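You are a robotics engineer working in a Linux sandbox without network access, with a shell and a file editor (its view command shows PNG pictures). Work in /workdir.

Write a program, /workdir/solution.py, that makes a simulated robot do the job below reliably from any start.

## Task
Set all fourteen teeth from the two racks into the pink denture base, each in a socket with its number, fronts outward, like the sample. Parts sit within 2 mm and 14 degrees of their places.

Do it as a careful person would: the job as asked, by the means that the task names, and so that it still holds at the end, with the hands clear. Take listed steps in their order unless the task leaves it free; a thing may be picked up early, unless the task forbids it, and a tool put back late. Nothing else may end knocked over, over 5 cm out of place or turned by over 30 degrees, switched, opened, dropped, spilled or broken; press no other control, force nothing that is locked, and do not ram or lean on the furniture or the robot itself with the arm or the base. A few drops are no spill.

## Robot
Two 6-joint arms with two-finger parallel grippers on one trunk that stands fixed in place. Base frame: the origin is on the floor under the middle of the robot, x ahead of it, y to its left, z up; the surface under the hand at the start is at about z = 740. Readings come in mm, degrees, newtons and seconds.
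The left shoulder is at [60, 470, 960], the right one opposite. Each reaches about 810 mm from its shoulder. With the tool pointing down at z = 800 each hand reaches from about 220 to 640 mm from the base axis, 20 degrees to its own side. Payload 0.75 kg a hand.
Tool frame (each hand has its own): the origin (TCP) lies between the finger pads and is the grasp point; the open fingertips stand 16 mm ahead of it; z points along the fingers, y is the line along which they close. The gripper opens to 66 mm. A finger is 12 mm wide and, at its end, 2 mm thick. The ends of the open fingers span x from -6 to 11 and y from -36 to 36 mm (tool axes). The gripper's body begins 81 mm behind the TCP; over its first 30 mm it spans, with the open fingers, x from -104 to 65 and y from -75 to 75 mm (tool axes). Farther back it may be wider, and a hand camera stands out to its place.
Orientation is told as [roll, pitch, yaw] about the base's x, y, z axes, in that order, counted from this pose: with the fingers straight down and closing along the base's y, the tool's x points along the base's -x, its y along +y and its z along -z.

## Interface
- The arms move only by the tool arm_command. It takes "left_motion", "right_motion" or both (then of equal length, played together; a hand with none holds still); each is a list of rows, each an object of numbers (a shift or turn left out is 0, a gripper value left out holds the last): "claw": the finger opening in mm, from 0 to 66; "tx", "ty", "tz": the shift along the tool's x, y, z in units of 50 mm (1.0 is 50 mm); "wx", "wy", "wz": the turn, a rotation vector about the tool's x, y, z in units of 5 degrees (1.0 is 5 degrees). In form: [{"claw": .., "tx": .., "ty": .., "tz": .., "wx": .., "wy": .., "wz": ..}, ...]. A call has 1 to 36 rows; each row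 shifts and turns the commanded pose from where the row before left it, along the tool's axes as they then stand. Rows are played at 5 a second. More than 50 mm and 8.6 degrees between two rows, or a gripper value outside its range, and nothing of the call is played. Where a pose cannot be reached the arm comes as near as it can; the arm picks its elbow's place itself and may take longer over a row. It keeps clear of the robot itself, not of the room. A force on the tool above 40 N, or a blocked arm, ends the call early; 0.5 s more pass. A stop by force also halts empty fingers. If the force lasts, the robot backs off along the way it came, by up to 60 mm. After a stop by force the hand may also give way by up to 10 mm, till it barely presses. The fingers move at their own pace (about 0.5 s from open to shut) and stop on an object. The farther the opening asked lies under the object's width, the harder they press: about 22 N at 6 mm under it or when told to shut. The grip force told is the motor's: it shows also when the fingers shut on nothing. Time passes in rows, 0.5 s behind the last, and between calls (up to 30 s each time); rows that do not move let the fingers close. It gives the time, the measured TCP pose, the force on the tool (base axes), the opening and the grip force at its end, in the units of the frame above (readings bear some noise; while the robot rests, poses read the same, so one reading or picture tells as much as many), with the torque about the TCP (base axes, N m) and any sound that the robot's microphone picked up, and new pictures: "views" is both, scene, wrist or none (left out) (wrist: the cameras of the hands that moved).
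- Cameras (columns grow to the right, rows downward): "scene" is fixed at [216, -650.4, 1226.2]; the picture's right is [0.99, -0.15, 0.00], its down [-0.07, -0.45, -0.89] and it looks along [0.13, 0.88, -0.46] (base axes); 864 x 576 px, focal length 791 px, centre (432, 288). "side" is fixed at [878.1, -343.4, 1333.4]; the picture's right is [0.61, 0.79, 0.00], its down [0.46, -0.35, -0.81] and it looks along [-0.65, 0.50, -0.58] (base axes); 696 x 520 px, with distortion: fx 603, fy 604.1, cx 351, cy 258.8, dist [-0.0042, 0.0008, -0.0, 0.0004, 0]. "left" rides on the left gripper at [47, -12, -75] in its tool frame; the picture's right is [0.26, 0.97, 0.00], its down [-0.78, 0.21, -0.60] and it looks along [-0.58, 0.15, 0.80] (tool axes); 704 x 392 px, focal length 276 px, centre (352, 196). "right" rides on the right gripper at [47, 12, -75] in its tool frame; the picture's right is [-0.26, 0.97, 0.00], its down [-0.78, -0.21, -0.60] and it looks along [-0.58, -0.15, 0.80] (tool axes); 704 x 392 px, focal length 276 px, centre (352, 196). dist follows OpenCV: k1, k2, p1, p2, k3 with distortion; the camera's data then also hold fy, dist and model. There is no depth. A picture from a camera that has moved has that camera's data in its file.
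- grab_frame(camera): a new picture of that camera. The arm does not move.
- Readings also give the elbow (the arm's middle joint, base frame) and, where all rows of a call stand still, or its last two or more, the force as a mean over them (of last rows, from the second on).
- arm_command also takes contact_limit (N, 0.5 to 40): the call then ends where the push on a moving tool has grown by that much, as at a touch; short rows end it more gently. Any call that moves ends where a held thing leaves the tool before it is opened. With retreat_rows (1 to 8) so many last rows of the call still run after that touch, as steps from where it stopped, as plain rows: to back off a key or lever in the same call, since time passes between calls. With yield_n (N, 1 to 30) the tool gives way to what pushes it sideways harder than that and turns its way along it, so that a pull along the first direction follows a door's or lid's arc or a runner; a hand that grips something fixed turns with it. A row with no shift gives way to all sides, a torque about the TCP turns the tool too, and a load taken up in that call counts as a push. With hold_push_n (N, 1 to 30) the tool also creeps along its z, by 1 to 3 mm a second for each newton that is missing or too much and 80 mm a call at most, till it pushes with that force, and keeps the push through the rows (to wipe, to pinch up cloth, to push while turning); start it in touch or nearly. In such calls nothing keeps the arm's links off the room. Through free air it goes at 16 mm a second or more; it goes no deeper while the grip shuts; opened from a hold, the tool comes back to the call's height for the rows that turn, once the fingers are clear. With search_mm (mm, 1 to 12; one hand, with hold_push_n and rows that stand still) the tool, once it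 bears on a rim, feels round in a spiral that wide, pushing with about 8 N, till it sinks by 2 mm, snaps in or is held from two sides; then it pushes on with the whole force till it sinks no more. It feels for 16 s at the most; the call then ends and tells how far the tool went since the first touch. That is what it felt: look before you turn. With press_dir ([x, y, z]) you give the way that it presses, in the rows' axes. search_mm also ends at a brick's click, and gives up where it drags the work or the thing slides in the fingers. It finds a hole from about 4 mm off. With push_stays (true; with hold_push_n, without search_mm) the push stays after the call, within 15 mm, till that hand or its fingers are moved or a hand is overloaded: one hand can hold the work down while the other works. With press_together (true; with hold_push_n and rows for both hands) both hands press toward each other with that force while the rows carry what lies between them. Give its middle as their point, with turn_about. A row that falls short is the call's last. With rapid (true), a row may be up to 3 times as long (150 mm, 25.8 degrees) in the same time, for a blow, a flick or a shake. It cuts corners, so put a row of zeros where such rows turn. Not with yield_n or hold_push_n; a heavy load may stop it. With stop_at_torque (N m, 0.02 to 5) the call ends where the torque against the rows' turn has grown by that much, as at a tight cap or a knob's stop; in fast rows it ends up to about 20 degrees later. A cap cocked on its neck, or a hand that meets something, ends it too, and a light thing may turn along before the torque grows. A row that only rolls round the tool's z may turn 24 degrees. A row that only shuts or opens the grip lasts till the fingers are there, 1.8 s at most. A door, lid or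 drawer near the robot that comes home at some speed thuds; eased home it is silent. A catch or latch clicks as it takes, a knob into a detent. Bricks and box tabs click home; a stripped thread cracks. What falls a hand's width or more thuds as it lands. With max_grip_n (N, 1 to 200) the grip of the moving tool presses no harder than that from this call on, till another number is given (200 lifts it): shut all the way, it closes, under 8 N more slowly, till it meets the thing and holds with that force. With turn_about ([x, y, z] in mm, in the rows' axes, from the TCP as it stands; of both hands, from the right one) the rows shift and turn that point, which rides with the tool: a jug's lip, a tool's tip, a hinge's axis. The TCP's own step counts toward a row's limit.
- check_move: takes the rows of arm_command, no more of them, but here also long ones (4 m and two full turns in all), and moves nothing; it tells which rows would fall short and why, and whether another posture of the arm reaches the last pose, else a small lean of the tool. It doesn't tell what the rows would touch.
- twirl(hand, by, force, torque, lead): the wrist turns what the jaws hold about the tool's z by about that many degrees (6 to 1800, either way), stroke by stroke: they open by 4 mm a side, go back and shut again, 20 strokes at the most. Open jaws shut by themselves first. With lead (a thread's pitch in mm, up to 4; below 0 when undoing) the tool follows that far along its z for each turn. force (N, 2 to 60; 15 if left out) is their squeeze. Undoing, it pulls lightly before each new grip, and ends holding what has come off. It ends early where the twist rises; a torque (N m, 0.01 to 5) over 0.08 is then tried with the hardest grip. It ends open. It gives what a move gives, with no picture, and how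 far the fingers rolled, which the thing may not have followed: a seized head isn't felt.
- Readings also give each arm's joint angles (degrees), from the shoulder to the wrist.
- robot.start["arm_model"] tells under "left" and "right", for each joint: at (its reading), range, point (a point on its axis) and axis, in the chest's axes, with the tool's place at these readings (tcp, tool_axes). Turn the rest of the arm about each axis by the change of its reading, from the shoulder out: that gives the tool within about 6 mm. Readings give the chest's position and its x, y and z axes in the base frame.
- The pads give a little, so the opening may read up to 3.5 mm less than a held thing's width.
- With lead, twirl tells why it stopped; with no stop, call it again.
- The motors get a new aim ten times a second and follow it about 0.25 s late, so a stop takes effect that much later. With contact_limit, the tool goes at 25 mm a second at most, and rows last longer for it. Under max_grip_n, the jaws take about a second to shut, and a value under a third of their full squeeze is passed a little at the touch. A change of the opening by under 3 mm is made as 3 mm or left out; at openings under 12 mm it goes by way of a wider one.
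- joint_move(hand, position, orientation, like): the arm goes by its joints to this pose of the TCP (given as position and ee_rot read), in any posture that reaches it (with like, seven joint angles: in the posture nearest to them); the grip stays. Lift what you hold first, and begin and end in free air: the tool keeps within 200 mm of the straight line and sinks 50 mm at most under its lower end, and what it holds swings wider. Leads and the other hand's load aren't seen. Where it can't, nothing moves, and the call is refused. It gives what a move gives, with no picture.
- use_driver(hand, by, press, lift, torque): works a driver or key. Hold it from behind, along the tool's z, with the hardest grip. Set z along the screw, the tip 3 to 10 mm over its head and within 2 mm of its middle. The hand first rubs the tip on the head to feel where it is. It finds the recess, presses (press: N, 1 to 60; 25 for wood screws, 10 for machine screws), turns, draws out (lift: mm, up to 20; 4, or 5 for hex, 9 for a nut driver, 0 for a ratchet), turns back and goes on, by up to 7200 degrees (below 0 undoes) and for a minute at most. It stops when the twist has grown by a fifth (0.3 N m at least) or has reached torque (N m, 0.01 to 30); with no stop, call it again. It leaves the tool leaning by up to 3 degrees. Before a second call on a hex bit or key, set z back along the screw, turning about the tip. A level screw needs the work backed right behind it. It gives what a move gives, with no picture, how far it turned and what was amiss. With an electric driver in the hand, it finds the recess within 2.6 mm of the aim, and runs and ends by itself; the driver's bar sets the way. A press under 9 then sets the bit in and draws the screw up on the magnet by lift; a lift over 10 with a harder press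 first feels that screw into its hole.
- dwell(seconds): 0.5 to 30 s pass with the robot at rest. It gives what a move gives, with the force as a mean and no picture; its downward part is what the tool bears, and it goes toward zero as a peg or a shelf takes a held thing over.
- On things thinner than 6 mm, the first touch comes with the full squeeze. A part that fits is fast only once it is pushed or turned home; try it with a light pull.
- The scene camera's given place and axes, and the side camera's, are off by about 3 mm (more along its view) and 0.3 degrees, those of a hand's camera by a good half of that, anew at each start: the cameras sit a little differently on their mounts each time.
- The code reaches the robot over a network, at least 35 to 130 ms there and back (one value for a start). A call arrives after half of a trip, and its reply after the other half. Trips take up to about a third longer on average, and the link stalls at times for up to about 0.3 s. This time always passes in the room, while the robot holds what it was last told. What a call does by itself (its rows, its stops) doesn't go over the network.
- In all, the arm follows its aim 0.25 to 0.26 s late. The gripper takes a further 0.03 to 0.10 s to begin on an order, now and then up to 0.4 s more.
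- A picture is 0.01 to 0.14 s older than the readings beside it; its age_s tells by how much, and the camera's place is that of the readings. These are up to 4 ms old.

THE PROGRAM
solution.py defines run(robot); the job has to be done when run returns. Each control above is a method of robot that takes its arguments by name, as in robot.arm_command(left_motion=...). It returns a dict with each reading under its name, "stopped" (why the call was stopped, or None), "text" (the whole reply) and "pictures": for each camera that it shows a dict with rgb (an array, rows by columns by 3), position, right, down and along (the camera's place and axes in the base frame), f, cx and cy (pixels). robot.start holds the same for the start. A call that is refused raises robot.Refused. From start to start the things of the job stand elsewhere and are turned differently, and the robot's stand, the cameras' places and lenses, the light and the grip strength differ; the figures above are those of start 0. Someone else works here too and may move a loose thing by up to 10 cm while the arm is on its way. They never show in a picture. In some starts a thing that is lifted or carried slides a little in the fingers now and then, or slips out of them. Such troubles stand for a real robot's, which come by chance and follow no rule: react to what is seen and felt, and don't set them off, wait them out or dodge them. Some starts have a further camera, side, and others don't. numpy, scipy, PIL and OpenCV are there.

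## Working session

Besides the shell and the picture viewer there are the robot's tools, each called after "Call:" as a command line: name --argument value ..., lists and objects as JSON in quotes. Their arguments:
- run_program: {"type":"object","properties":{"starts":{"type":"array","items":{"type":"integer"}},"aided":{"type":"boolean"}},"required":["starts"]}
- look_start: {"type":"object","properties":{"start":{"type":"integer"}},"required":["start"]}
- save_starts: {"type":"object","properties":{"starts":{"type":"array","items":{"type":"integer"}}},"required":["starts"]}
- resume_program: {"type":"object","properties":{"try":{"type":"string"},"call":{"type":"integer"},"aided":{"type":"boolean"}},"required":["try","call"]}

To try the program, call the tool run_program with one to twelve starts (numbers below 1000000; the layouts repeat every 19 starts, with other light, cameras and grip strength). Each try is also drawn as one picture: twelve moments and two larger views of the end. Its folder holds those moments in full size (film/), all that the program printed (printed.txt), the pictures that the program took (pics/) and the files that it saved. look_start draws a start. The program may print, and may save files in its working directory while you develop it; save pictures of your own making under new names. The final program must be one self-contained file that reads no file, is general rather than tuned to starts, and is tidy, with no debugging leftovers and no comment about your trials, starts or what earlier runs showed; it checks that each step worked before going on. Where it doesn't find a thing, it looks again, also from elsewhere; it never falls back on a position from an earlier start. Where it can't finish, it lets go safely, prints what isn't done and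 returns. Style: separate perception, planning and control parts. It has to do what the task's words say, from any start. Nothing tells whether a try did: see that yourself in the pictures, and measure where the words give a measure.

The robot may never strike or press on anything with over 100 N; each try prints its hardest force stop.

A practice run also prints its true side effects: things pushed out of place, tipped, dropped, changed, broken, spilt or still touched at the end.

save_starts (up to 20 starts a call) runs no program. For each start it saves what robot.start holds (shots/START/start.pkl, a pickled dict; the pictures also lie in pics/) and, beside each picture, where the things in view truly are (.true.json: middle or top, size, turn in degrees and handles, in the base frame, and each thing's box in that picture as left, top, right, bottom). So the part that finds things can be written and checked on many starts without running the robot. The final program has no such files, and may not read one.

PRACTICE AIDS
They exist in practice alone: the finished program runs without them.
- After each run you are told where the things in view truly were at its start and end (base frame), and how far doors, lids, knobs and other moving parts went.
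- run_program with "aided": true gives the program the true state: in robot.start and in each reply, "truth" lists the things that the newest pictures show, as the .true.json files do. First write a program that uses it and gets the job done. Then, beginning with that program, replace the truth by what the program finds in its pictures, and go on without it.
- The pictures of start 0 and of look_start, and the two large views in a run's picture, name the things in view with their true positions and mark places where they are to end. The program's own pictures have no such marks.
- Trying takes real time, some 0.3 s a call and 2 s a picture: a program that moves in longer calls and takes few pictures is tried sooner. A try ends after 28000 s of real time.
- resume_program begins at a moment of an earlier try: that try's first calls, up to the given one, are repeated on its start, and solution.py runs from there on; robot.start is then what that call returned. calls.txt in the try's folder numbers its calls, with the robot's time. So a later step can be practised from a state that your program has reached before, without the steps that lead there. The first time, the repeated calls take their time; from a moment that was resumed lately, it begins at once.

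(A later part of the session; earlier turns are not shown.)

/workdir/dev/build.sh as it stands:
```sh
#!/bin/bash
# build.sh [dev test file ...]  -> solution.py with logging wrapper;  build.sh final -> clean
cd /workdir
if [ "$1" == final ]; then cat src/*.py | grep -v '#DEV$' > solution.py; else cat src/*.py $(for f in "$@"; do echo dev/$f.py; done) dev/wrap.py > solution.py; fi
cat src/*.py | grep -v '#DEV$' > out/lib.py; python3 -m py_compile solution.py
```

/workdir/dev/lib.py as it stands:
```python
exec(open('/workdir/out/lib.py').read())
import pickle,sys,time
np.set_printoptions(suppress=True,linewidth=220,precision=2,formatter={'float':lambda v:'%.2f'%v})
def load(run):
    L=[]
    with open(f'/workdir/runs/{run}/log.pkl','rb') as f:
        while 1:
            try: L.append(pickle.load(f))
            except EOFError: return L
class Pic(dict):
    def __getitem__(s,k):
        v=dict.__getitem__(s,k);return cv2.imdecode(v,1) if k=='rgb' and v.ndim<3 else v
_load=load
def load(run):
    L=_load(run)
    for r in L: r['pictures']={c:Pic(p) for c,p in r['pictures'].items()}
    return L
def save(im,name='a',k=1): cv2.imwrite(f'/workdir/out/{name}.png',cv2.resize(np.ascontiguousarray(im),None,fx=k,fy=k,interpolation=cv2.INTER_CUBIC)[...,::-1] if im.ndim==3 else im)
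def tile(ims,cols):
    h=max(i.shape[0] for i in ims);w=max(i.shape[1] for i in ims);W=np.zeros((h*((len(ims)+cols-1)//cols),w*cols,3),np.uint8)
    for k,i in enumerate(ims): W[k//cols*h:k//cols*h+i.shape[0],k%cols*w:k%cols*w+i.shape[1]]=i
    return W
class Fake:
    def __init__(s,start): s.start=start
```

```bash
cd /workdir; cat src/m_arm.py; cat src/n_survey.py
```

```text
# ======================================================================================
# Control: one arm
# ======================================================================================

TRAVEL_Z = RIM_Z + 34       # the gripper crosses the table no lower than this
SHOULDER = np.eye(6)[1]     # picks out the joint that raises the arm


class Trouble(Exception):
    """A step did not work."""


class Arm:
    """Moves one arm to true poses in spite of the sag and friction of its joints.

    Friction holds a joint still until its aim is a dead band away.  So a joint that is to
    move is aimed that much beyond its goal, and every move ends with all aims set back to
    the middles of their bands, where nothing creeps.
    """

    SAG = np.array([0, 0.0030, 0.0015, 0, 0, 0])        # degrees for each millimetre of lever
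    BAND = np.array([0.15, 1.33, 0.38, 0.14, 0.20, 0.16])
    BIAS = np.array([0, -0.1, -0.05, 0, 0.03, 0])
    LEEWAY = np.array([0.06, 0.22, 0.15, 0.1, 0.12, 0.1])       # by how much bands and biases may be relearnt

    def __init__(self, robot, hand):
        self.robot, self.hand = robot, hand
        self.chain = Chain(robot.start['arm_model'][hand], np.array(robot.start['chest position']))
        self.parked = np.array([np.copysign(10, -self.chain.shoulder[1]), 0, 108, 0, 72, 0])
        self.band, self.bias = self.BAND, self.BIAS
        self.claw = WIDE_OPEN       # the opening last asked for
        self.shut = False           # whether that was meant to grip something
        self.read(robot.start)
        self.aim = self.measured
        self.rows = 0               # since the aim was last known exactly; it drifts a little with each
        self.calibration = Calibration(self.chain, inverse(self.measured) @ camera_pose(robot.start['pictures'][hand]))

    @property
    def tool(self):
        return self.calibration.tool(self.joints)

    @property
    def holding(self):
        return self.shut and self.opening > self.claw + EMPTY

    def read(self, reply):
        rotation = Rotation.from_euler('xyz', reply[f'{self.hand}_ee_rot'], degrees=True).as_matrix()
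        self.measured = pose(rotation, reply[f'{self.hand}_position']) @ FINGERS_DOWN
        self.joints = self.chain.solve(self.measured)
        self.opening, self.force = reply[f'{self.hand}_width'], reply[f'{self.hand}_force']
        self.reply = reply

    def view(self):
        """The view of the hand's camera from where it stands."""
        picture = (self.reply.get('pictures') or {}).get(self.hand)
        if picture is None:
            picture = self.robot.grab_frame(camera=self.hand)['pictures'][self.hand]
        return View(picture, self.calibration, self.joints, self.opening)

    def jump(self, joints):
        """Go by the robot's own joint move, which also makes its aim known exactly."""
        aim = self.chain.tool(joints)
        angles = Rotation.from_matrix((aim @ inverse(FINGERS_DOWN))[:3, :3]).as_euler('xyz', degrees=True)
        self.read(self.robot.joint_move(hand=self.hand, position=aim[:3, 3].tolist(), orientation=angles.tolist()))
        self.aim, self.rows = aim, 0

    def play(self, aims, opening=None, shut=False, look=False, **options):
        """Send a row for each set of joint aims; an opening goes with the first."""
        most_mm, most_degrees = (140, 24) if options.get('rapid') else (48, 8.2)
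        rows = []
        for aim in self.chain.tool(np.array(aims)):
            step = step_of(inverse(self.aim) @ aim)
            count = int(max(length(step[:3]) / most_mm, length(step[3:]) / most_degrees)) + 1
            for index in range(count):
                travel = step[:3] @ motion(step * index / count)[:3, :3]
                values = np.r_[travel / 50, step[3:] / 5] / count
                rows.append(dict(zip(('tx', 'ty', 'tz', 'wx', 'wy', 'wz'), values.tolist())))
            self.aim = aim
        self.rows += len(rows)
        if opening is not None:
            rows[0]['claw'] = self.claw = min(float(opening), WIDE_OPEN)
            self.shut = shut
        while rows:
            part, rows = rows[:36], rows[36:]
            views = 'wrist' if look and not rows else 'none'
            self.read(self.robot.arm_command(**{f'{self.hand}_motion': part}, views=views, **options))
            if self.reply['stopped']:
                self.aim = self.measured
                raise Trouble(f"the {self.hand} arm stopped: {self.reply['stopped']}")

    def resting_aim(self, joints):
        return joints - self.SAG * self.chain.levers(joints) - self.bias

    def learn(self, goal, way):
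        """Correct the bands and biases by how the joints, going some way, have missed a goal."""
        miss = np.clip(self.joints - goal, -0.4, 0.4)
        self.bias = self.BIAS + np.clip(self.bias - self.BIAS + np.where(way, 0.12, 0.3) * miss, -self.LEEWAY, self.LEEWAY)
        self.band = self.BAND + np.clip(self.band - self.BAND - 0.08 * way * miss, -self.LEEWAY, self.LEEWAY)

    def follow(self, path, **options):
        """Pass through a list of joint angles and come to rest at the last."""
        aims, previous, way = [], self.joints, np.zeros(6)
        for joints in path:
            way = np.where(np.abs(joints - previous) > 0.02, np.sign(joints - previous), way)
            aims.append(self.resting_aim(joints) + way * self.band)
            previous = joints
        self.play(aims + [aims[-1], self.resting_aim(path[-1])], **options)
        if not options.get('rapid'):
            self.learn(path[-1], way)

    def travel(self, goal, **options):
        """Swing to some joint angles, over all that is on the table."""
        distance = length(self.chain.tool(goal)[:3, 3] - self.measured[:3, 3])
        count = int(max(distance / 45, np.abs(goal - self.joints).max() / 16)) + 3
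        share = (1 - np.cos(np.linspace(0, np.pi, count + 1)[1:, None])) / 2
        path = self.joints + share * (goal - self.joints)
        outline = np.vstack([finger_points(max(self.opening, options.get('opening', 0))), BODY_POINTS])
        for joints in path[:-1]:
            heights = carry(self.calibration.tool(joints), outline)[:, 2]
            joints[1] += max(TRAVEL_Z - heights.min(), 0) / self.chain.jacobian(joints, outline[heights.argmin()])[1, 2]
        self.follow(path, rapid=True, **options)

    def look_from(self, joints, opening=WIDE_OPEN):
        """The view from some joint angles; the fingers open unless they hold a tooth."""
        self.travel(joints, look=True, **({} if self.shut else {'opening': opening}))
        return self.view()

    def park(self):
        """Fold away on the arm's own side."""
        if np.abs(self.joints - self.parked).max() > 8:
            self.travel(self.parked)
            self.jump(self.parked)

    def glide(self, goal, pace=10.0, **options):
        """Take the tool straight to a true pose, pace millimetres to the row."""
        start = self.tool
        step = step_of(inverse(start) @ goal)
        count = int(max(length(step[:3]) / pace, length(step[3:]) / 6)) + 1
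        path = self.calibration.solve(start @ np.array([motion(step * index / count) for index in range(1, count + 1)]))
        self.follow(np.clip(path, *Chain.UTMOST), **options)

    def rise(self, height, pace=10.0, **options):
        self.glide(shift(0, 0, height) @ self.tool, pace, **options)

    def nudge(self, change):
        """Turn some joints a little while friction holds the others."""
        goal, way = np.clip(self.joints + change, *Chain.UTMOST), np.sign(change)
        rest = self.resting_aim(goal)
        self.play([rest + way * self.band] * 2 + [rest])
        self.learn(goal, way)

    def slope(self, point):
        """The way a point of the tool goes for each millimetre that the shoulder alone lifts it."""
        swing = self.chain.jacobian(self.joints, point)[1]
        return swing / swing[2]

    def sink(self, point, level, press=5.0, further=0.0):
        """Lower a point of the tool to a level by the shoulder alone, which keeps it on a known line.

        It stops short where it bears on something, with its aim at most press millimetres further down.
        Meeting nothing, it feels its way further down by small steps.
        """
        rate = -self.chain.jacobian(self.joints, point)[1, 2]
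        aim, asked = self.resting_aim(self.joints) + SHOULDER * self.band, carry(self.tool, point)[2]
        for most in (6, 3, 3, 3, 3, 3, 3):
            height, force = carry(self.tool, point)[2], self.force[2]
            note('  sink', '%.1f %.1f F%.1f' % (height - level, asked - level, self.force[2]))  #DEV
            if height < level - further + 0.7 or force > 7.5 or height - asked > (press if force > 5.2 else press + 3):
                break
            step = np.clip(height - level, 1.2, most)
            aim, asked = aim + SHOULDER * step / rate, asked - step
            self.play([aim] * 2)

    def settle(self, point, target, level, height, along=UP, tries=12):
        """Bring a point of the tool within height of a target, and within level of a line through it.

        Returns by how much it is left off that line.
        """
        start = self.joints
        for remaining in range(tries, -1, -1):
            error = target - carry(self.tool, point)
            beside = (error - along * error[2])[:2]
            if not remaining or np.abs(self.joints - start).max() > 4 or (length(beside) <= level and abs(error[2]) <= height):
                return length(beside)
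            swings = self.chain.jacobian(self.joints, point)
            flat = (swings - along * swings[:, 2:])[:, :2]
            second = max((4, 3, 2), key=lambda joint: abs(np.linalg.det(unit(flat[[0, joint]]))) + (0.25 * joint - 1))
            if abs(error[2]) > 0.8 * height:
                used, angles = [0, 1, second], np.linalg.solve(swings[[0, 1, second]].T, error)
            else:
                used, angles = [0, second], np.linalg.solve(flat[[0, second]].T, beside)
            change = np.zeros(6)
            change[used] = np.clip(angles * (np.abs(angles) * length(swings[used]) > 0.6 * level), -3, 3)
            self.nudge(change)

    def rest(self, opening=None, shut=False):
        """Stop pressing on anything; with an opening, move the fingers alone."""
        self.play([self.resting_aim(self.joints)] * 2, opening, shut)

    def ease(self):
        """Take the load off what the tool bears on: the shoulder is aimed just so far up that only that load can lift it."""
        rest = self.resting_aim(self.joints)
        self.play([rest - SHOULDER * self.band] * 2 + [rest])

    def grip(self, opening):
        self.rest(opening, shut=True)

    def release(self, by):
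        self.rest(self.opening + by)


# ======================================================================================
# Control: looking round and calibrating
# ======================================================================================

# Ways to face a place from many sides: distance, lean, side lean and spin of the hand.
STATIONS = ((70, 0, 0, 0), (50, 0, 0, -75), (45, 0, 22, -150), (45, 24, 0, -95),
            (40, 20, -20, -10), (45, 0, -24, 80), (50, 0, 0, 155), (45, 26, 18, 60))


def survey(arm, twist=0):
    """Views of the part of the table that an arm reaches; a twist of the hand gives other ones."""
    views, inward = [], -np.sign(arm.chain.shoulder[1])
    for azimuth, radius, lean, spin in ((14, 370, 0, 20), (12, 540, 0, -30), (26, 600, 14, 25), (32, 450, 0, -50),
                                        (45, 350, -8, 10), (56, 480, 0, -25), (44, 590, 10, 0)):
        tool = (shift(*arm.chain.shoulder[:2], TABLE_Z + 150) @ turn('z', inward * azimuth) @ shift(radius, 0, 0)
                @ turn('y', 180 - lean) @ turn('z', inward * (spin + twist)))
        views.append(arm.look_from(arm.calibration.solve(tool)))
    return views


def look_over(arm, place):
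    """Views of the table all round a place."""
    stations = (face(arm, np.r_[place[:2], TABLE_Z], 135, 0, 0, spin) for spin in (0, -110, 110, 55))
    return [arm.look_from(joints) for joints in stations if joints is not None]


def circle_base(arm, near):
    """Look at the base from many sides: the matched rims and the base's pose in each view."""
    sightings, place, failures = [], np.r_[near[:2], RIM_Z], 0
    for distance, lean, side_lean, spin in STATIONS:
        joints = face(arm, place, distance if sightings else 70, lean, side_lean, spin)
        if joints is not None and (sightings or failures < 3):
            view = arm.look_from(joints)
            base, agreement = sight_base(view, place, 90)
            note('circle', arm.hand, '%.2f' % agreement, None if base is None else base[:3, 3])  #DEV
            if agreement > 0.4:
                sightings.append((rim_edges(view, base, 1.5), base))
                place = np.r_[base[:2, 3], base[2, 3] if len(sightings) > 1 else max(base[2, 3], RIM_Z)]
            else:
                failures += 1
                place = place if sightings or base is None else np.r_[base[:2, 3], RIM_Z]
            view.forget()
    arm.park()
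    return sightings


def find_base(arms, views):
    """Let the arms circle each pink thing until one proves to be the base; its sightings."""
    places, tried = [], []
    for view in views:
        places += pink_places(view)
        view.forget()
    for place in sorted(places, key=lambda place: abs(place[1])):
        if all(gap(place, other) > 60 for other in tried):
            tried.append(place)
            nearer, further = sorted(arms, key=lambda arm: gap(arm.chain.shoulder, place))
            sightings = circle_base(nearer, place)
            if sightings:
                return sightings + circle_base(further, sightings[0][1][:3, 3])
    raise Trouble('the pink base was not found')


def calibrate_on_teeth(evidence, sightings):
    """Add to the evidence the ivory spots on which most of some (view, pixels) agree."""
    for radius in (10, 6, 4):
        for view, _ in sightings:
            view.relocate()
        marks, votes, chances, spots = gather_spots(sightings, radius)
        sure = (votes >= 3) & (votes > 0.5 * chances)
        numbers = np.cumsum(sure) - 1
        evidence.marks, evidence.levels = marks[sure], [(SPOT_Z, 1.0)] * sure.sum()
        evidence.spots = [(view, numbers[which[sure[which]]], pixels[sure[which]]) for view, which, pixels in spots]
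        evidence.calibrate()


def tie_in(arm, evidence, sightings):
    """Calibrate an arm that cannot reach the base on the teeth that the other arm has seen; its further sightings."""
    calibrate_on_teeth(evidence, [(view, pixels) for view, pixels in sightings if view.calibration is not arm.calibration])
    shoulder, others = arm.chain.shoulder, evidence.spots
    toward = np.mean(sorted(evidence.marks, key=partial(gap, shoulder))[:4], axis=0) - shoulder
    place = np.r_[shoulder[:2] + unit(toward[:2]) * min(length(toward[:2]), 540), RIM_Z]
    stations = (face(arm, place, *station) for station in STATIONS)
    further = [(view, ivory_spots(view)) for view in (arm.look_from(joints) for joints in stations if joints is not None)]
    arm.park()
    own = [(view, pixels) for view, pixels in sightings + further if view.calibration is arm.calibration]
    for reach in (50, 25, 12):
        for view, _ in own:
            view.relocate()
        evidence.spots = others + [(view, *pair_spots(view, pixels, evidence.marks, reach)) for view, pixels in own]
        note('tied', reach, [len(which) for _, which, _ in evidence.spots[len(others):]], len(evidence.marks))  #DEV
        evidence.calibrate()
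    return further


def look_round(arms):
    """Calibrate both arms.  Returns the evidence for that, and the ivory spots in all views."""
    evidence, views = Evidence(), []
    for arm in arms:
        own = survey(arm)
        arm.park()
        for reach in (14, 5, 2):
            fingers = [finger_edges(view, reach) for view in own[1:5]]
            Evidence(fingers).calibrate()
        for view in own:
            view.forget()
        evidence.fingers += fingers
        views += own
    for view in views:
        view.relocate()
    sightings = find_base(arms, views)
    evidence.rims = [edges for edges, _ in sightings]
    evidence.base = levelled(sightings[0][1])
    evidence.calibrate()
    seen = [(view, ivory_spots(view)) for view in views + [edges.view for edges in evidence.rims]]
    counts = Counter(edges.view.calibration for edges in evidence.rims)
    further = min(arms, key=lambda arm: counts[arm.calibration])
    if counts[further.calibration] < 3:
        seen += tie_in(further, evidence, seen)
    calibrate_on_teeth(evidence, seen)
    misfits = [np.median(np.abs(edges.errors(inverse(evidence.base) @ edges.view.camera))) for edges in evidence.rims]
    note('rims', np.array(misfits) * 10, 'marks', len(evidence.marks))  #DEV
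    if np.percentile(misfits, 80) > 2:
        raise Trouble('the views of the base do not agree')
    return evidence, seen
```

```bash
cd /workdir; dev/build.sh; rm -rf out/src_018; cp -r src out/src_018; df -h . | tail -1; du -sh runs
```

```text
/dev/vda        252G   12G   70G  15% /
9.5G	runs
```

Call:
run_program --starts '[22,24,25,26,27,28]' --aided false

```text
start 22: the program ran to its end; ended at 1770 s after 893 calls; force stops 0; side effects: none; picture: runs/018_start22/film.png
truly, at the start (base frame, mm): pink denture base middle [540.0, 349.0, 772.0], turned -10.0 degrees; central incisor middle [566.0, 49.0, 749.0], turned -85.0 degrees; lateral incisor middle [490.0, -71.0, 748.0], turned -172.0 degrees; canine middle [520.0, -66.0, 749.0], turned 108.0 degrees; premolar middle [379.0, -40.0, 748.0], turned 43.0 degrees; premolar middle [451.0, -15.0, 748.0], turned -19.0 degrees; molar middle [576.0, 233.0, 748.0], turned -116.0 degrees; molar middle [458.0, 263.0, 748.0], turned -158.0 degrees; central incisor middle [414.0, 122.0, 749.0], turned -140.0 degrees; lateral incisor middle [484.0, -135.0, 748.0], turned 163.0 degrees; canine middle [383.0, -251.0, 749.0], turned 12.0 degrees; premolar middle [594.0, 29.0, 748.0], turned -110.0 degrees; premolar middle [619.0, 59.0, 748.0], turned -24.0 degrees; molar middle [437.0, -42.0, 748.0], turned -15.0 degrees; molar middle [536.0, -130.0, 744.0], turned -179.0 degrees; tooth rack middle [562.0, -163.0, 746.0], turned -96.0 degrees
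truly, at the end (base frame, mm): pink denture base middle [630.0, 355.0, 772.0], turned -7.0 degrees; central incisor middle [623.0, 332.0, 806.0], turned -20.0 degrees; lateral incisor middle [616.0, 336.0, 805.0], turned -39.0 degrees; canine middle [645.0, 337.0, 806.0], turned 45.0 degrees; premolar middle [653.0, 350.0, 805.0], turned 63.0 degrees; premolar middle [608.0, 348.0, 805.0], turned -70.0 degrees; molar middle [604.0, 364.0, 805.0], turned 94.0 degrees; molar middle [656.0, 358.0, 805.0], turned 73.0 degrees; central incisor middle [631.0, 331.0, 806.0], turned 5.0 degrees; lateral incisor middle [639.0, 333.0, 805.0], turned 26.0 degrees; canine middle [611.0, 341.0, 806.0], turned -58.0 degrees; premolar middle [606.0, 355.0, 805.0], turned -77.0 degrees; premolar middle [649.0, 343.0, 805.0], turned 57.0 degrees; molar middle [659.0, 368.0, 805.0], turned 79.0 degrees; molar middle [604.0, 374.0, 805.0], turned 87.0 degrees; sample denture middle [508.0, -325.0, 760.0], turned -90.0 degrees
truly, parts that move: dial turns from 0 (shut) to 355 (open) degrees: 0 at the start, 0 to 0 on the way, 0 at the end; kitchen scale tare button slides from 0 (shut) to 2 (open) mm: -0 at the start, -0 to -0 on the way, -0 at the end; curing time dial turns from 0 (shut) to 270 (open) degrees: 0 at the start, 0 to 0 on the way, 0 at the end
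#889 t1762 inspected 
All fourteen teeth are set.
wall 1770 cpu 287 mem 333

start 24: the program ran to its end; ended at 1110 s after 552 calls; force stops 0; side effects: none; picture: runs/018_start24/film.png
truly, at the start (base frame, mm): pink denture base middle [444.0, -2.0, 772.0], turned 91.0 degrees; central incisor middle [543.0, 77.0, 749.0], turned -44.0 degrees; lateral incisor middle [566.0, -3.0, 748.0], turned 94.0 degrees; canine middle [397.0, 202.0, 749.0], turned 173.0 degrees; premolar middle [524.0, 1.0, 748.0], turned -101.0 degrees; premolar middle [579.0, 243.0, 748.0], turned 178.0 degrees; molar middle [515.0, 174.0, 748.0], turned 66.0 degrees; molar middle [510.0, 75.0, 748.0], turned 165.0 degrees; central incisor middle [519.0, -158.0, 749.0], turned 140.0 degrees; lateral incisor middle [397.0, 106.0, 748.0], turned -134.0 degrees; canine middle [416.0, 158.0, 749.0], turned -110.0 degrees; premolar middle [332.0, -219.0, 748.0], turned -129.0 degrees; premolar middle [355.0, -124.0, 748.0], turned -149.0 degrees; molar middle [536.0, -246.0, 748.0], turned 114.0 degrees; molar middle [611.0, -52.0, 748.0], turned -123.0 degrees; tooth rack middle [470.0, 190.0, 746.0], turned -90.0 degrees
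truly, at the end (base frame, mm): pink denture base middle [444.0, -2.0, 772.0], turned 91.0 degrees; central incisor middle [468.0, -6.0, 806.0], turned 79.0 degrees; lateral incisor middle [465.0, -13.0, 805.0], turned 59.0 degrees; canine middle [460.0, -18.0, 806.0], turned 40.0 degrees; premolar middle [453.0, 19.0, 805.0], turned -25.0 degrees; premolar middle [446.0, 22.0, 805.0], turned 162.0 degrees; molar middle [428.0, 25.0, 805.0], turned 177.0 degrees; molar middle [438.0, 24.0, 805.0], turned 172.0 degrees; central incisor middle [468.0, 3.0, 806.0], turned 103.0 degrees; lateral incisor middle [464.0, 10.0, 805.0], turned 124.0 degrees; canine middle [460.0, 16.0, 806.0], turned 143.0 degrees; premolar middle [447.0, -25.0, 805.0], turned -160.0 degrees; premolar middle [454.0, -22.0, 805.0], turned 29.0 degrees; molar middle [428.0, -29.0, 805.0], turned 5.0 degrees; molar middle [439.0, -27.0, 805.0], turned -168.0 degrees; sample denture middle [458.0, -325.0, 760.0], turned -90.0 degrees
truly, parts that move: dial turns from 0 (shut) to 355 (open) degrees: 0 at the start, 0 to 0 on the way, 0 at the end; kitchen scale tare button slides from 0 (shut) to 2 (open) mm: -0 at the start, -0 to -0 on the way, -0 at the end
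#548 t1103 inspected 
All fourteen teeth are set.
wall 1145 cpu 195 mem 297

start 25: the program ran to its end; ended at 1046 s after 543 calls; force stops 0; side effects: none; picture: runs/018_start25/film.png
truly, at the start (base frame, mm): pink denture base middle [323.0, 62.0, 772.0], turned -40.0 degrees; central incisor middle [498.0, 257.0, 749.0], turned -63.0 degrees; lateral incisor middle [464.0, 359.0, 748.0], turned 103.0 degrees; canine middle [472.0, 227.0, 749.0], turned 104.0 degrees; premolar middle [497.0, 59.0, 748.0], turned -56.0 degrees; premolar middle [313.0, 180.0, 748.0], turned 174.0 degrees; molar middle [455.0, 3.0, 748.0], turned 130.0 degrees; molar middle [354.0, 359.0, 748.0], turned -65.0 degrees; central incisor middle [360.0, 191.0, 749.0], turned -35.0 degrees; lateral incisor middle [491.0, -199.0, 748.0], turned -130.0 degrees; canine middle [555.0, -12.0, 749.0], turned 106.0 degrees; premolar middle [505.0, -70.0, 748.0], turned 71.0 degrees; premolar middle [425.0, 87.0, 748.0], turned 64.0 degrees; molar middle [470.0, 61.0, 748.0], turned -103.0 degrees; molar middle [421.0, 37.0, 748.0], turned 49.0 degrees; tooth rack middle [420.0, -100.0, 746.0], turned -90.0 degrees
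truly, at the end (base frame, mm): pink denture base middle [322.0, 63.0, 772.0], turned -40.0 degrees; central incisor middle [304.0, 48.0, 806.0], turned -52.0 degrees; lateral incisor middle [300.0, 55.0, 805.0], turned -73.0 degrees; canine middle [325.0, 40.0, 806.0], turned 12.0 degrees; premolar middle [301.0, 69.0, 805.0], turned 77.0 degrees; premolar middle [332.0, 42.0, 805.0], turned -155.0 degrees; molar middle [346.0, 51.0, 805.0], turned 39.0 degrees; molar middle [312.0, 93.0, 805.0], turned 54.0 degrees; central incisor middle [310.0, 42.0, 806.0], turned -28.0 degrees; lateral incisor middle [318.0, 39.0, 805.0], turned -4.0 degrees; canine middle [299.0, 62.0, 806.0], turned -91.0 degrees; premolar middle [339.0, 46.0, 805.0], turned -149.0 degrees; premolar middle [303.0, 76.0, 805.0], turned -111.0 degrees; molar middle [354.0, 58.0, 805.0], turned -135.0 degrees; molar middle [306.0, 84.0, 805.0], turned -119.0 degrees; sample denture middle [408.0, -275.0, 760.0], turned -90.0 degrees
truly, parts that move: dial turns from 0 (shut) to 355 (open) degrees: 0 at the start, 0 to 0 on the way, 0 at the end; kitchen scale tare button slides from 0 (shut) to 2 (open) mm: -0 at the start, -0 to -0 on the way, -0 at the end
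#539 t1039 inspected 
All fourteen teeth are set.
wall 1087 cpu 171 mem 297

start 26: the program ran to its end; ended at 3303 s after 1140 calls; force stops 0; side effects: none; picture: runs/018_start26/film.png
truly, at the start (base frame, mm): pink denture base middle [387.0, 53.0, 772.0], turned 8.0 degrees; central incisor middle [375.0, 200.0, 749.0], turned 111.0 degrees; lateral incisor middle [504.0, 112.0, 748.0], turned 15.0 degrees; canine middle [467.0, 349.0, 749.0], turned -27.0 degrees; premolar middle [366.0, -74.0, 748.0], turned 87.0 degrees; premolar middle [392.0, 343.0, 748.0], turned 2.0 degrees; molar middle [414.0, 139.0, 748.0], turned 127.0 degrees; molar middle [626.0, 210.0, 748.0], turned 123.0 degrees; central incisor middle [365.0, -165.0, 749.0], turned -136.0 degrees; lateral incisor middle [356.0, -118.0, 748.0], turned -109.0 degrees; canine middle [316.0, -117.0, 749.0], turned -94.0 degrees; premolar middle [471.0, -127.0, 748.0], turned 48.0 degrees; premolar middle [491.0, -63.0, 748.0], turned -67.0 degrees; molar middle [279.0, 24.0, 748.0], turned 159.0 degrees; molar middle [490.0, 73.0, 748.0], turned 136.0 degrees; tooth rack middle [420.0, -100.0, 746.0], turned -90.0 degrees
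truly, at the end (base frame, mm): pink denture base middle [387.0, 54.0, 772.0], turned 8.0 degrees; central incisor middle [386.0, 31.0, 806.0], turned -4.0 degrees; lateral incisor middle [401.0, 36.0, 805.0], turned 41.0 degrees; canine middle [372.0, 36.0, 806.0], turned -43.0 degrees; premolar middle [368.0, 42.0, 805.0], turned 125.0 degrees; premolar middle [410.0, 55.0, 805.0], turned -98.0 degrees; molar middle [358.0, 67.0, 805.0], turned -78.0 degrees; molar middle [391.0, 118.0, 744.0], turned 24.0 degrees; central incisor middle [394.0, 32.0, 806.0], turned 21.0 degrees; lateral incisor middle [186.0, 107.0, 48.0], turned -148.0 degrees; canine middle [406.0, 41.0, 806.0], turned 59.0 degrees; premolar middle [363.0, 48.0, 805.0], turned 116.0 degrees; premolar middle [409.0, 48.0, 805.0], turned -109.0 degrees; molar middle [411.0, 64.0, 805.0], turned 88.0 degrees; molar middle [360.0, 57.0, 805.0], turned 109.0 degrees; tooth rack middle [420.0, -100.0, 746.0], turned -90.0 degrees
truly, parts that move: dial turns from 0 (shut) to 355 (open) degrees: 0 at the start, 0 to 0 on the way, 0 at the end; kitchen scale tare button slides from 0 (shut) to 2 (open) mm: -0 at the start, -0 to -0 on the way, -0 at the end; curing box door turns from 0 (shut) to 115 (open) degrees: 0 at the start, 0 to 0 on the way, 0 at the end
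RuntimeError: time cap

wall 3937 cpu 1024 mem 342

start 27: the program ran to its end; ended at 1187 s after 630 calls; force stops 0; side effects: none; picture: runs/018_start27/film.png
truly, at the start (base frame, mm): pink denture base middle [471.0, 20.0, 772.0], turned 177.0 degrees; central incisor middle [303.0, 146.0, 749.0], turned -75.0 degrees; lateral incisor middle [459.0, 261.0, 748.0], turned -104.0 degrees; canine middle [304.0, -137.0, 749.0], turned -166.0 degrees; premolar middle [291.0, 10.0, 748.0], turned 138.0 degrees; premolar middle [348.0, 151.0, 748.0], turned 69.0 degrees; molar middle [407.0, 101.0, 748.0], turned 161.0 degrees; molar middle [342.0, -10.0, 748.0], turned -6.0 degrees; central incisor middle [461.0, -183.0, 749.0], turned 21.0 degrees; lateral incisor middle [519.0, 141.0, 748.0], turned 138.0 degrees; canine middle [486.0, -204.0, 749.0], turned -89.0 degrees; premolar middle [351.0, 43.0, 748.0], turned -64.0 degrees; premolar middle [309.0, -45.0, 748.0], turned 135.0 degrees; molar middle [343.0, -43.0, 748.0], turned 74.0 degrees; molar middle [380.0, 68.0, 748.0], turned 74.0 degrees; tooth rack middle [420.0, -150.0, 746.0], turned -90.0 degrees
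truly, at the end (base frame, mm): pink denture base middle [471.0, 20.0, 772.0], turned 177.0 degrees; central incisor middle [468.0, 44.0, 806.0], turned -171.0 degrees; lateral incisor middle [461.0, 41.0, 805.0], turned -150.0 degrees; canine middle [489.0, 35.0, 806.0], turned 125.0 degrees; premolar middle [447.0, 24.0, 805.0], turned 68.0 degrees; premolar middle [495.0, 21.0, 805.0], turned -73.0 degrees; molar middle [496.0, 13.0, 805.0], turned 97.0 degrees; molar middle [443.0, 5.0, 805.0], turned 83.0 degrees; central incisor middle [476.0, 43.0, 806.0], turned 165.0 degrees; lateral incisor middle [483.0, 40.0, 805.0], turned 144.0 degrees; canine middle [455.0, 36.0, 806.0], turned -132.0 degrees; premolar middle [492.0, 28.0, 805.0], turned -66.0 degrees; premolar middle [451.0, 30.0, 805.0], turned 60.0 degrees; molar middle [445.0, 15.0, 805.0], turned 76.0 degrees; molar middle [497.0, 2.0, 805.0], turned 91.0 degrees; sample denture middle [408.0, -325.0, 760.0], turned -90.0 degrees
truly, parts that move: dial turns from 0 (shut) to 355 (open) degrees: 0 at the start, 0 to 0 on the way, 0 at the end; curing time dial turns from 0 (shut) to 270 (open) degrees: 0 at the start, 0 to 0 on the way, 0 at the end; kitchen scale tare button slides from 0 (shut) to 2 (open) mm: -0 at the start, -0 to -0 on the way, -0 at the end
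#626 t1180 inspected 
All fourteen teeth are set.
wall 1267 cpu 198 mem 297

start 28: the program ran to its end; ended at 1335 s after 690 calls; force stops 0; side effects: none; picture: runs/018_start28/film.png
truly, at the start (base frame, mm): pink denture base middle [521.0, 32.0, 772.0], turned -176.0 degrees; central incisor middle [521.0, -88.0, 749.0], turned -68.0 degrees; lateral incisor middle [541.0, 120.0, 748.0], turned 68.0 degrees; canine middle [402.0, 99.0, 749.0], turned -140.0 degrees; premolar middle [344.0, 150.0, 748.0], turned 146.0 degrees; premolar middle [559.0, 356.0, 748.0], turned -22.0 degrees; molar middle [441.0, 41.0, 748.0], turned 31.0 degrees; molar middle [439.0, 233.0, 744.0], turned -147.0 degrees; central incisor middle [424.0, -120.0, 749.0], turned -142.0 degrees; lateral incisor middle [376.0, 72.0, 748.0], turned 33.0 degrees; canine middle [543.0, -295.0, 749.0], turned -64.0 degrees; premolar middle [396.0, -88.0, 748.0], turned 149.0 degrees; premolar middle [511.0, -130.0, 748.0], turned 177.0 degrees; molar middle [535.0, -203.0, 748.0], turned 179.0 degrees; molar middle [359.0, 8.0, 748.0], turned 77.0 degrees; tooth rack middle [487.0, 210.0, 746.0], turned -84.0 degrees
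truly, at the end (base frame, mm): pink denture base middle [521.0, 32.0, 772.0], turned -176.0 degrees; central incisor middle [523.0, 56.0, 806.0], turned 172.0 degrees; lateral incisor middle [531.0, 53.0, 805.0], turned 151.0 degrees; canine middle [537.0, 49.0, 806.0], turned 132.0 degrees; premolar middle [544.0, 36.0, 805.0], turned -66.0 degrees; premolar middle [541.0, 43.0, 805.0], turned -60.0 degrees; molar middle [547.0, 28.0, 805.0], turned -76.0 degrees; molar middle [549.0, 18.0, 805.0], turned -82.0 degrees; central incisor middle [515.0, 55.0, 806.0], turned -163.0 degrees; lateral incisor middle [508.0, 52.0, 805.0], turned -144.0 degrees; canine middle [503.0, 47.0, 806.0], turned -126.0 degrees; premolar middle [497.0, 33.0, 805.0], turned 76.0 degrees; premolar middle [500.0, 40.0, 805.0], turned -113.0 degrees; molar middle [495.0, 14.0, 805.0], turned -90.0 degrees; molar middle [496.0, 24.0, 805.0], turned 83.0 degrees; sample denture middle [458.0, -325.0, 760.0], turned -90.0 degrees
truly, parts that move: dial turns from 0 (shut) to 355 (open) degrees: 0 at the start, 0 to 0 on the way, 0 at the end; kitchen scale tare button slides from 0 (shut) to 2 (open) mm: -0 at the start, -0 to -0 on the way, -0 at the end
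#686 t1327 inspected 
All fourteen teeth are set.
wall 1393 cpu 229 mem 314
```

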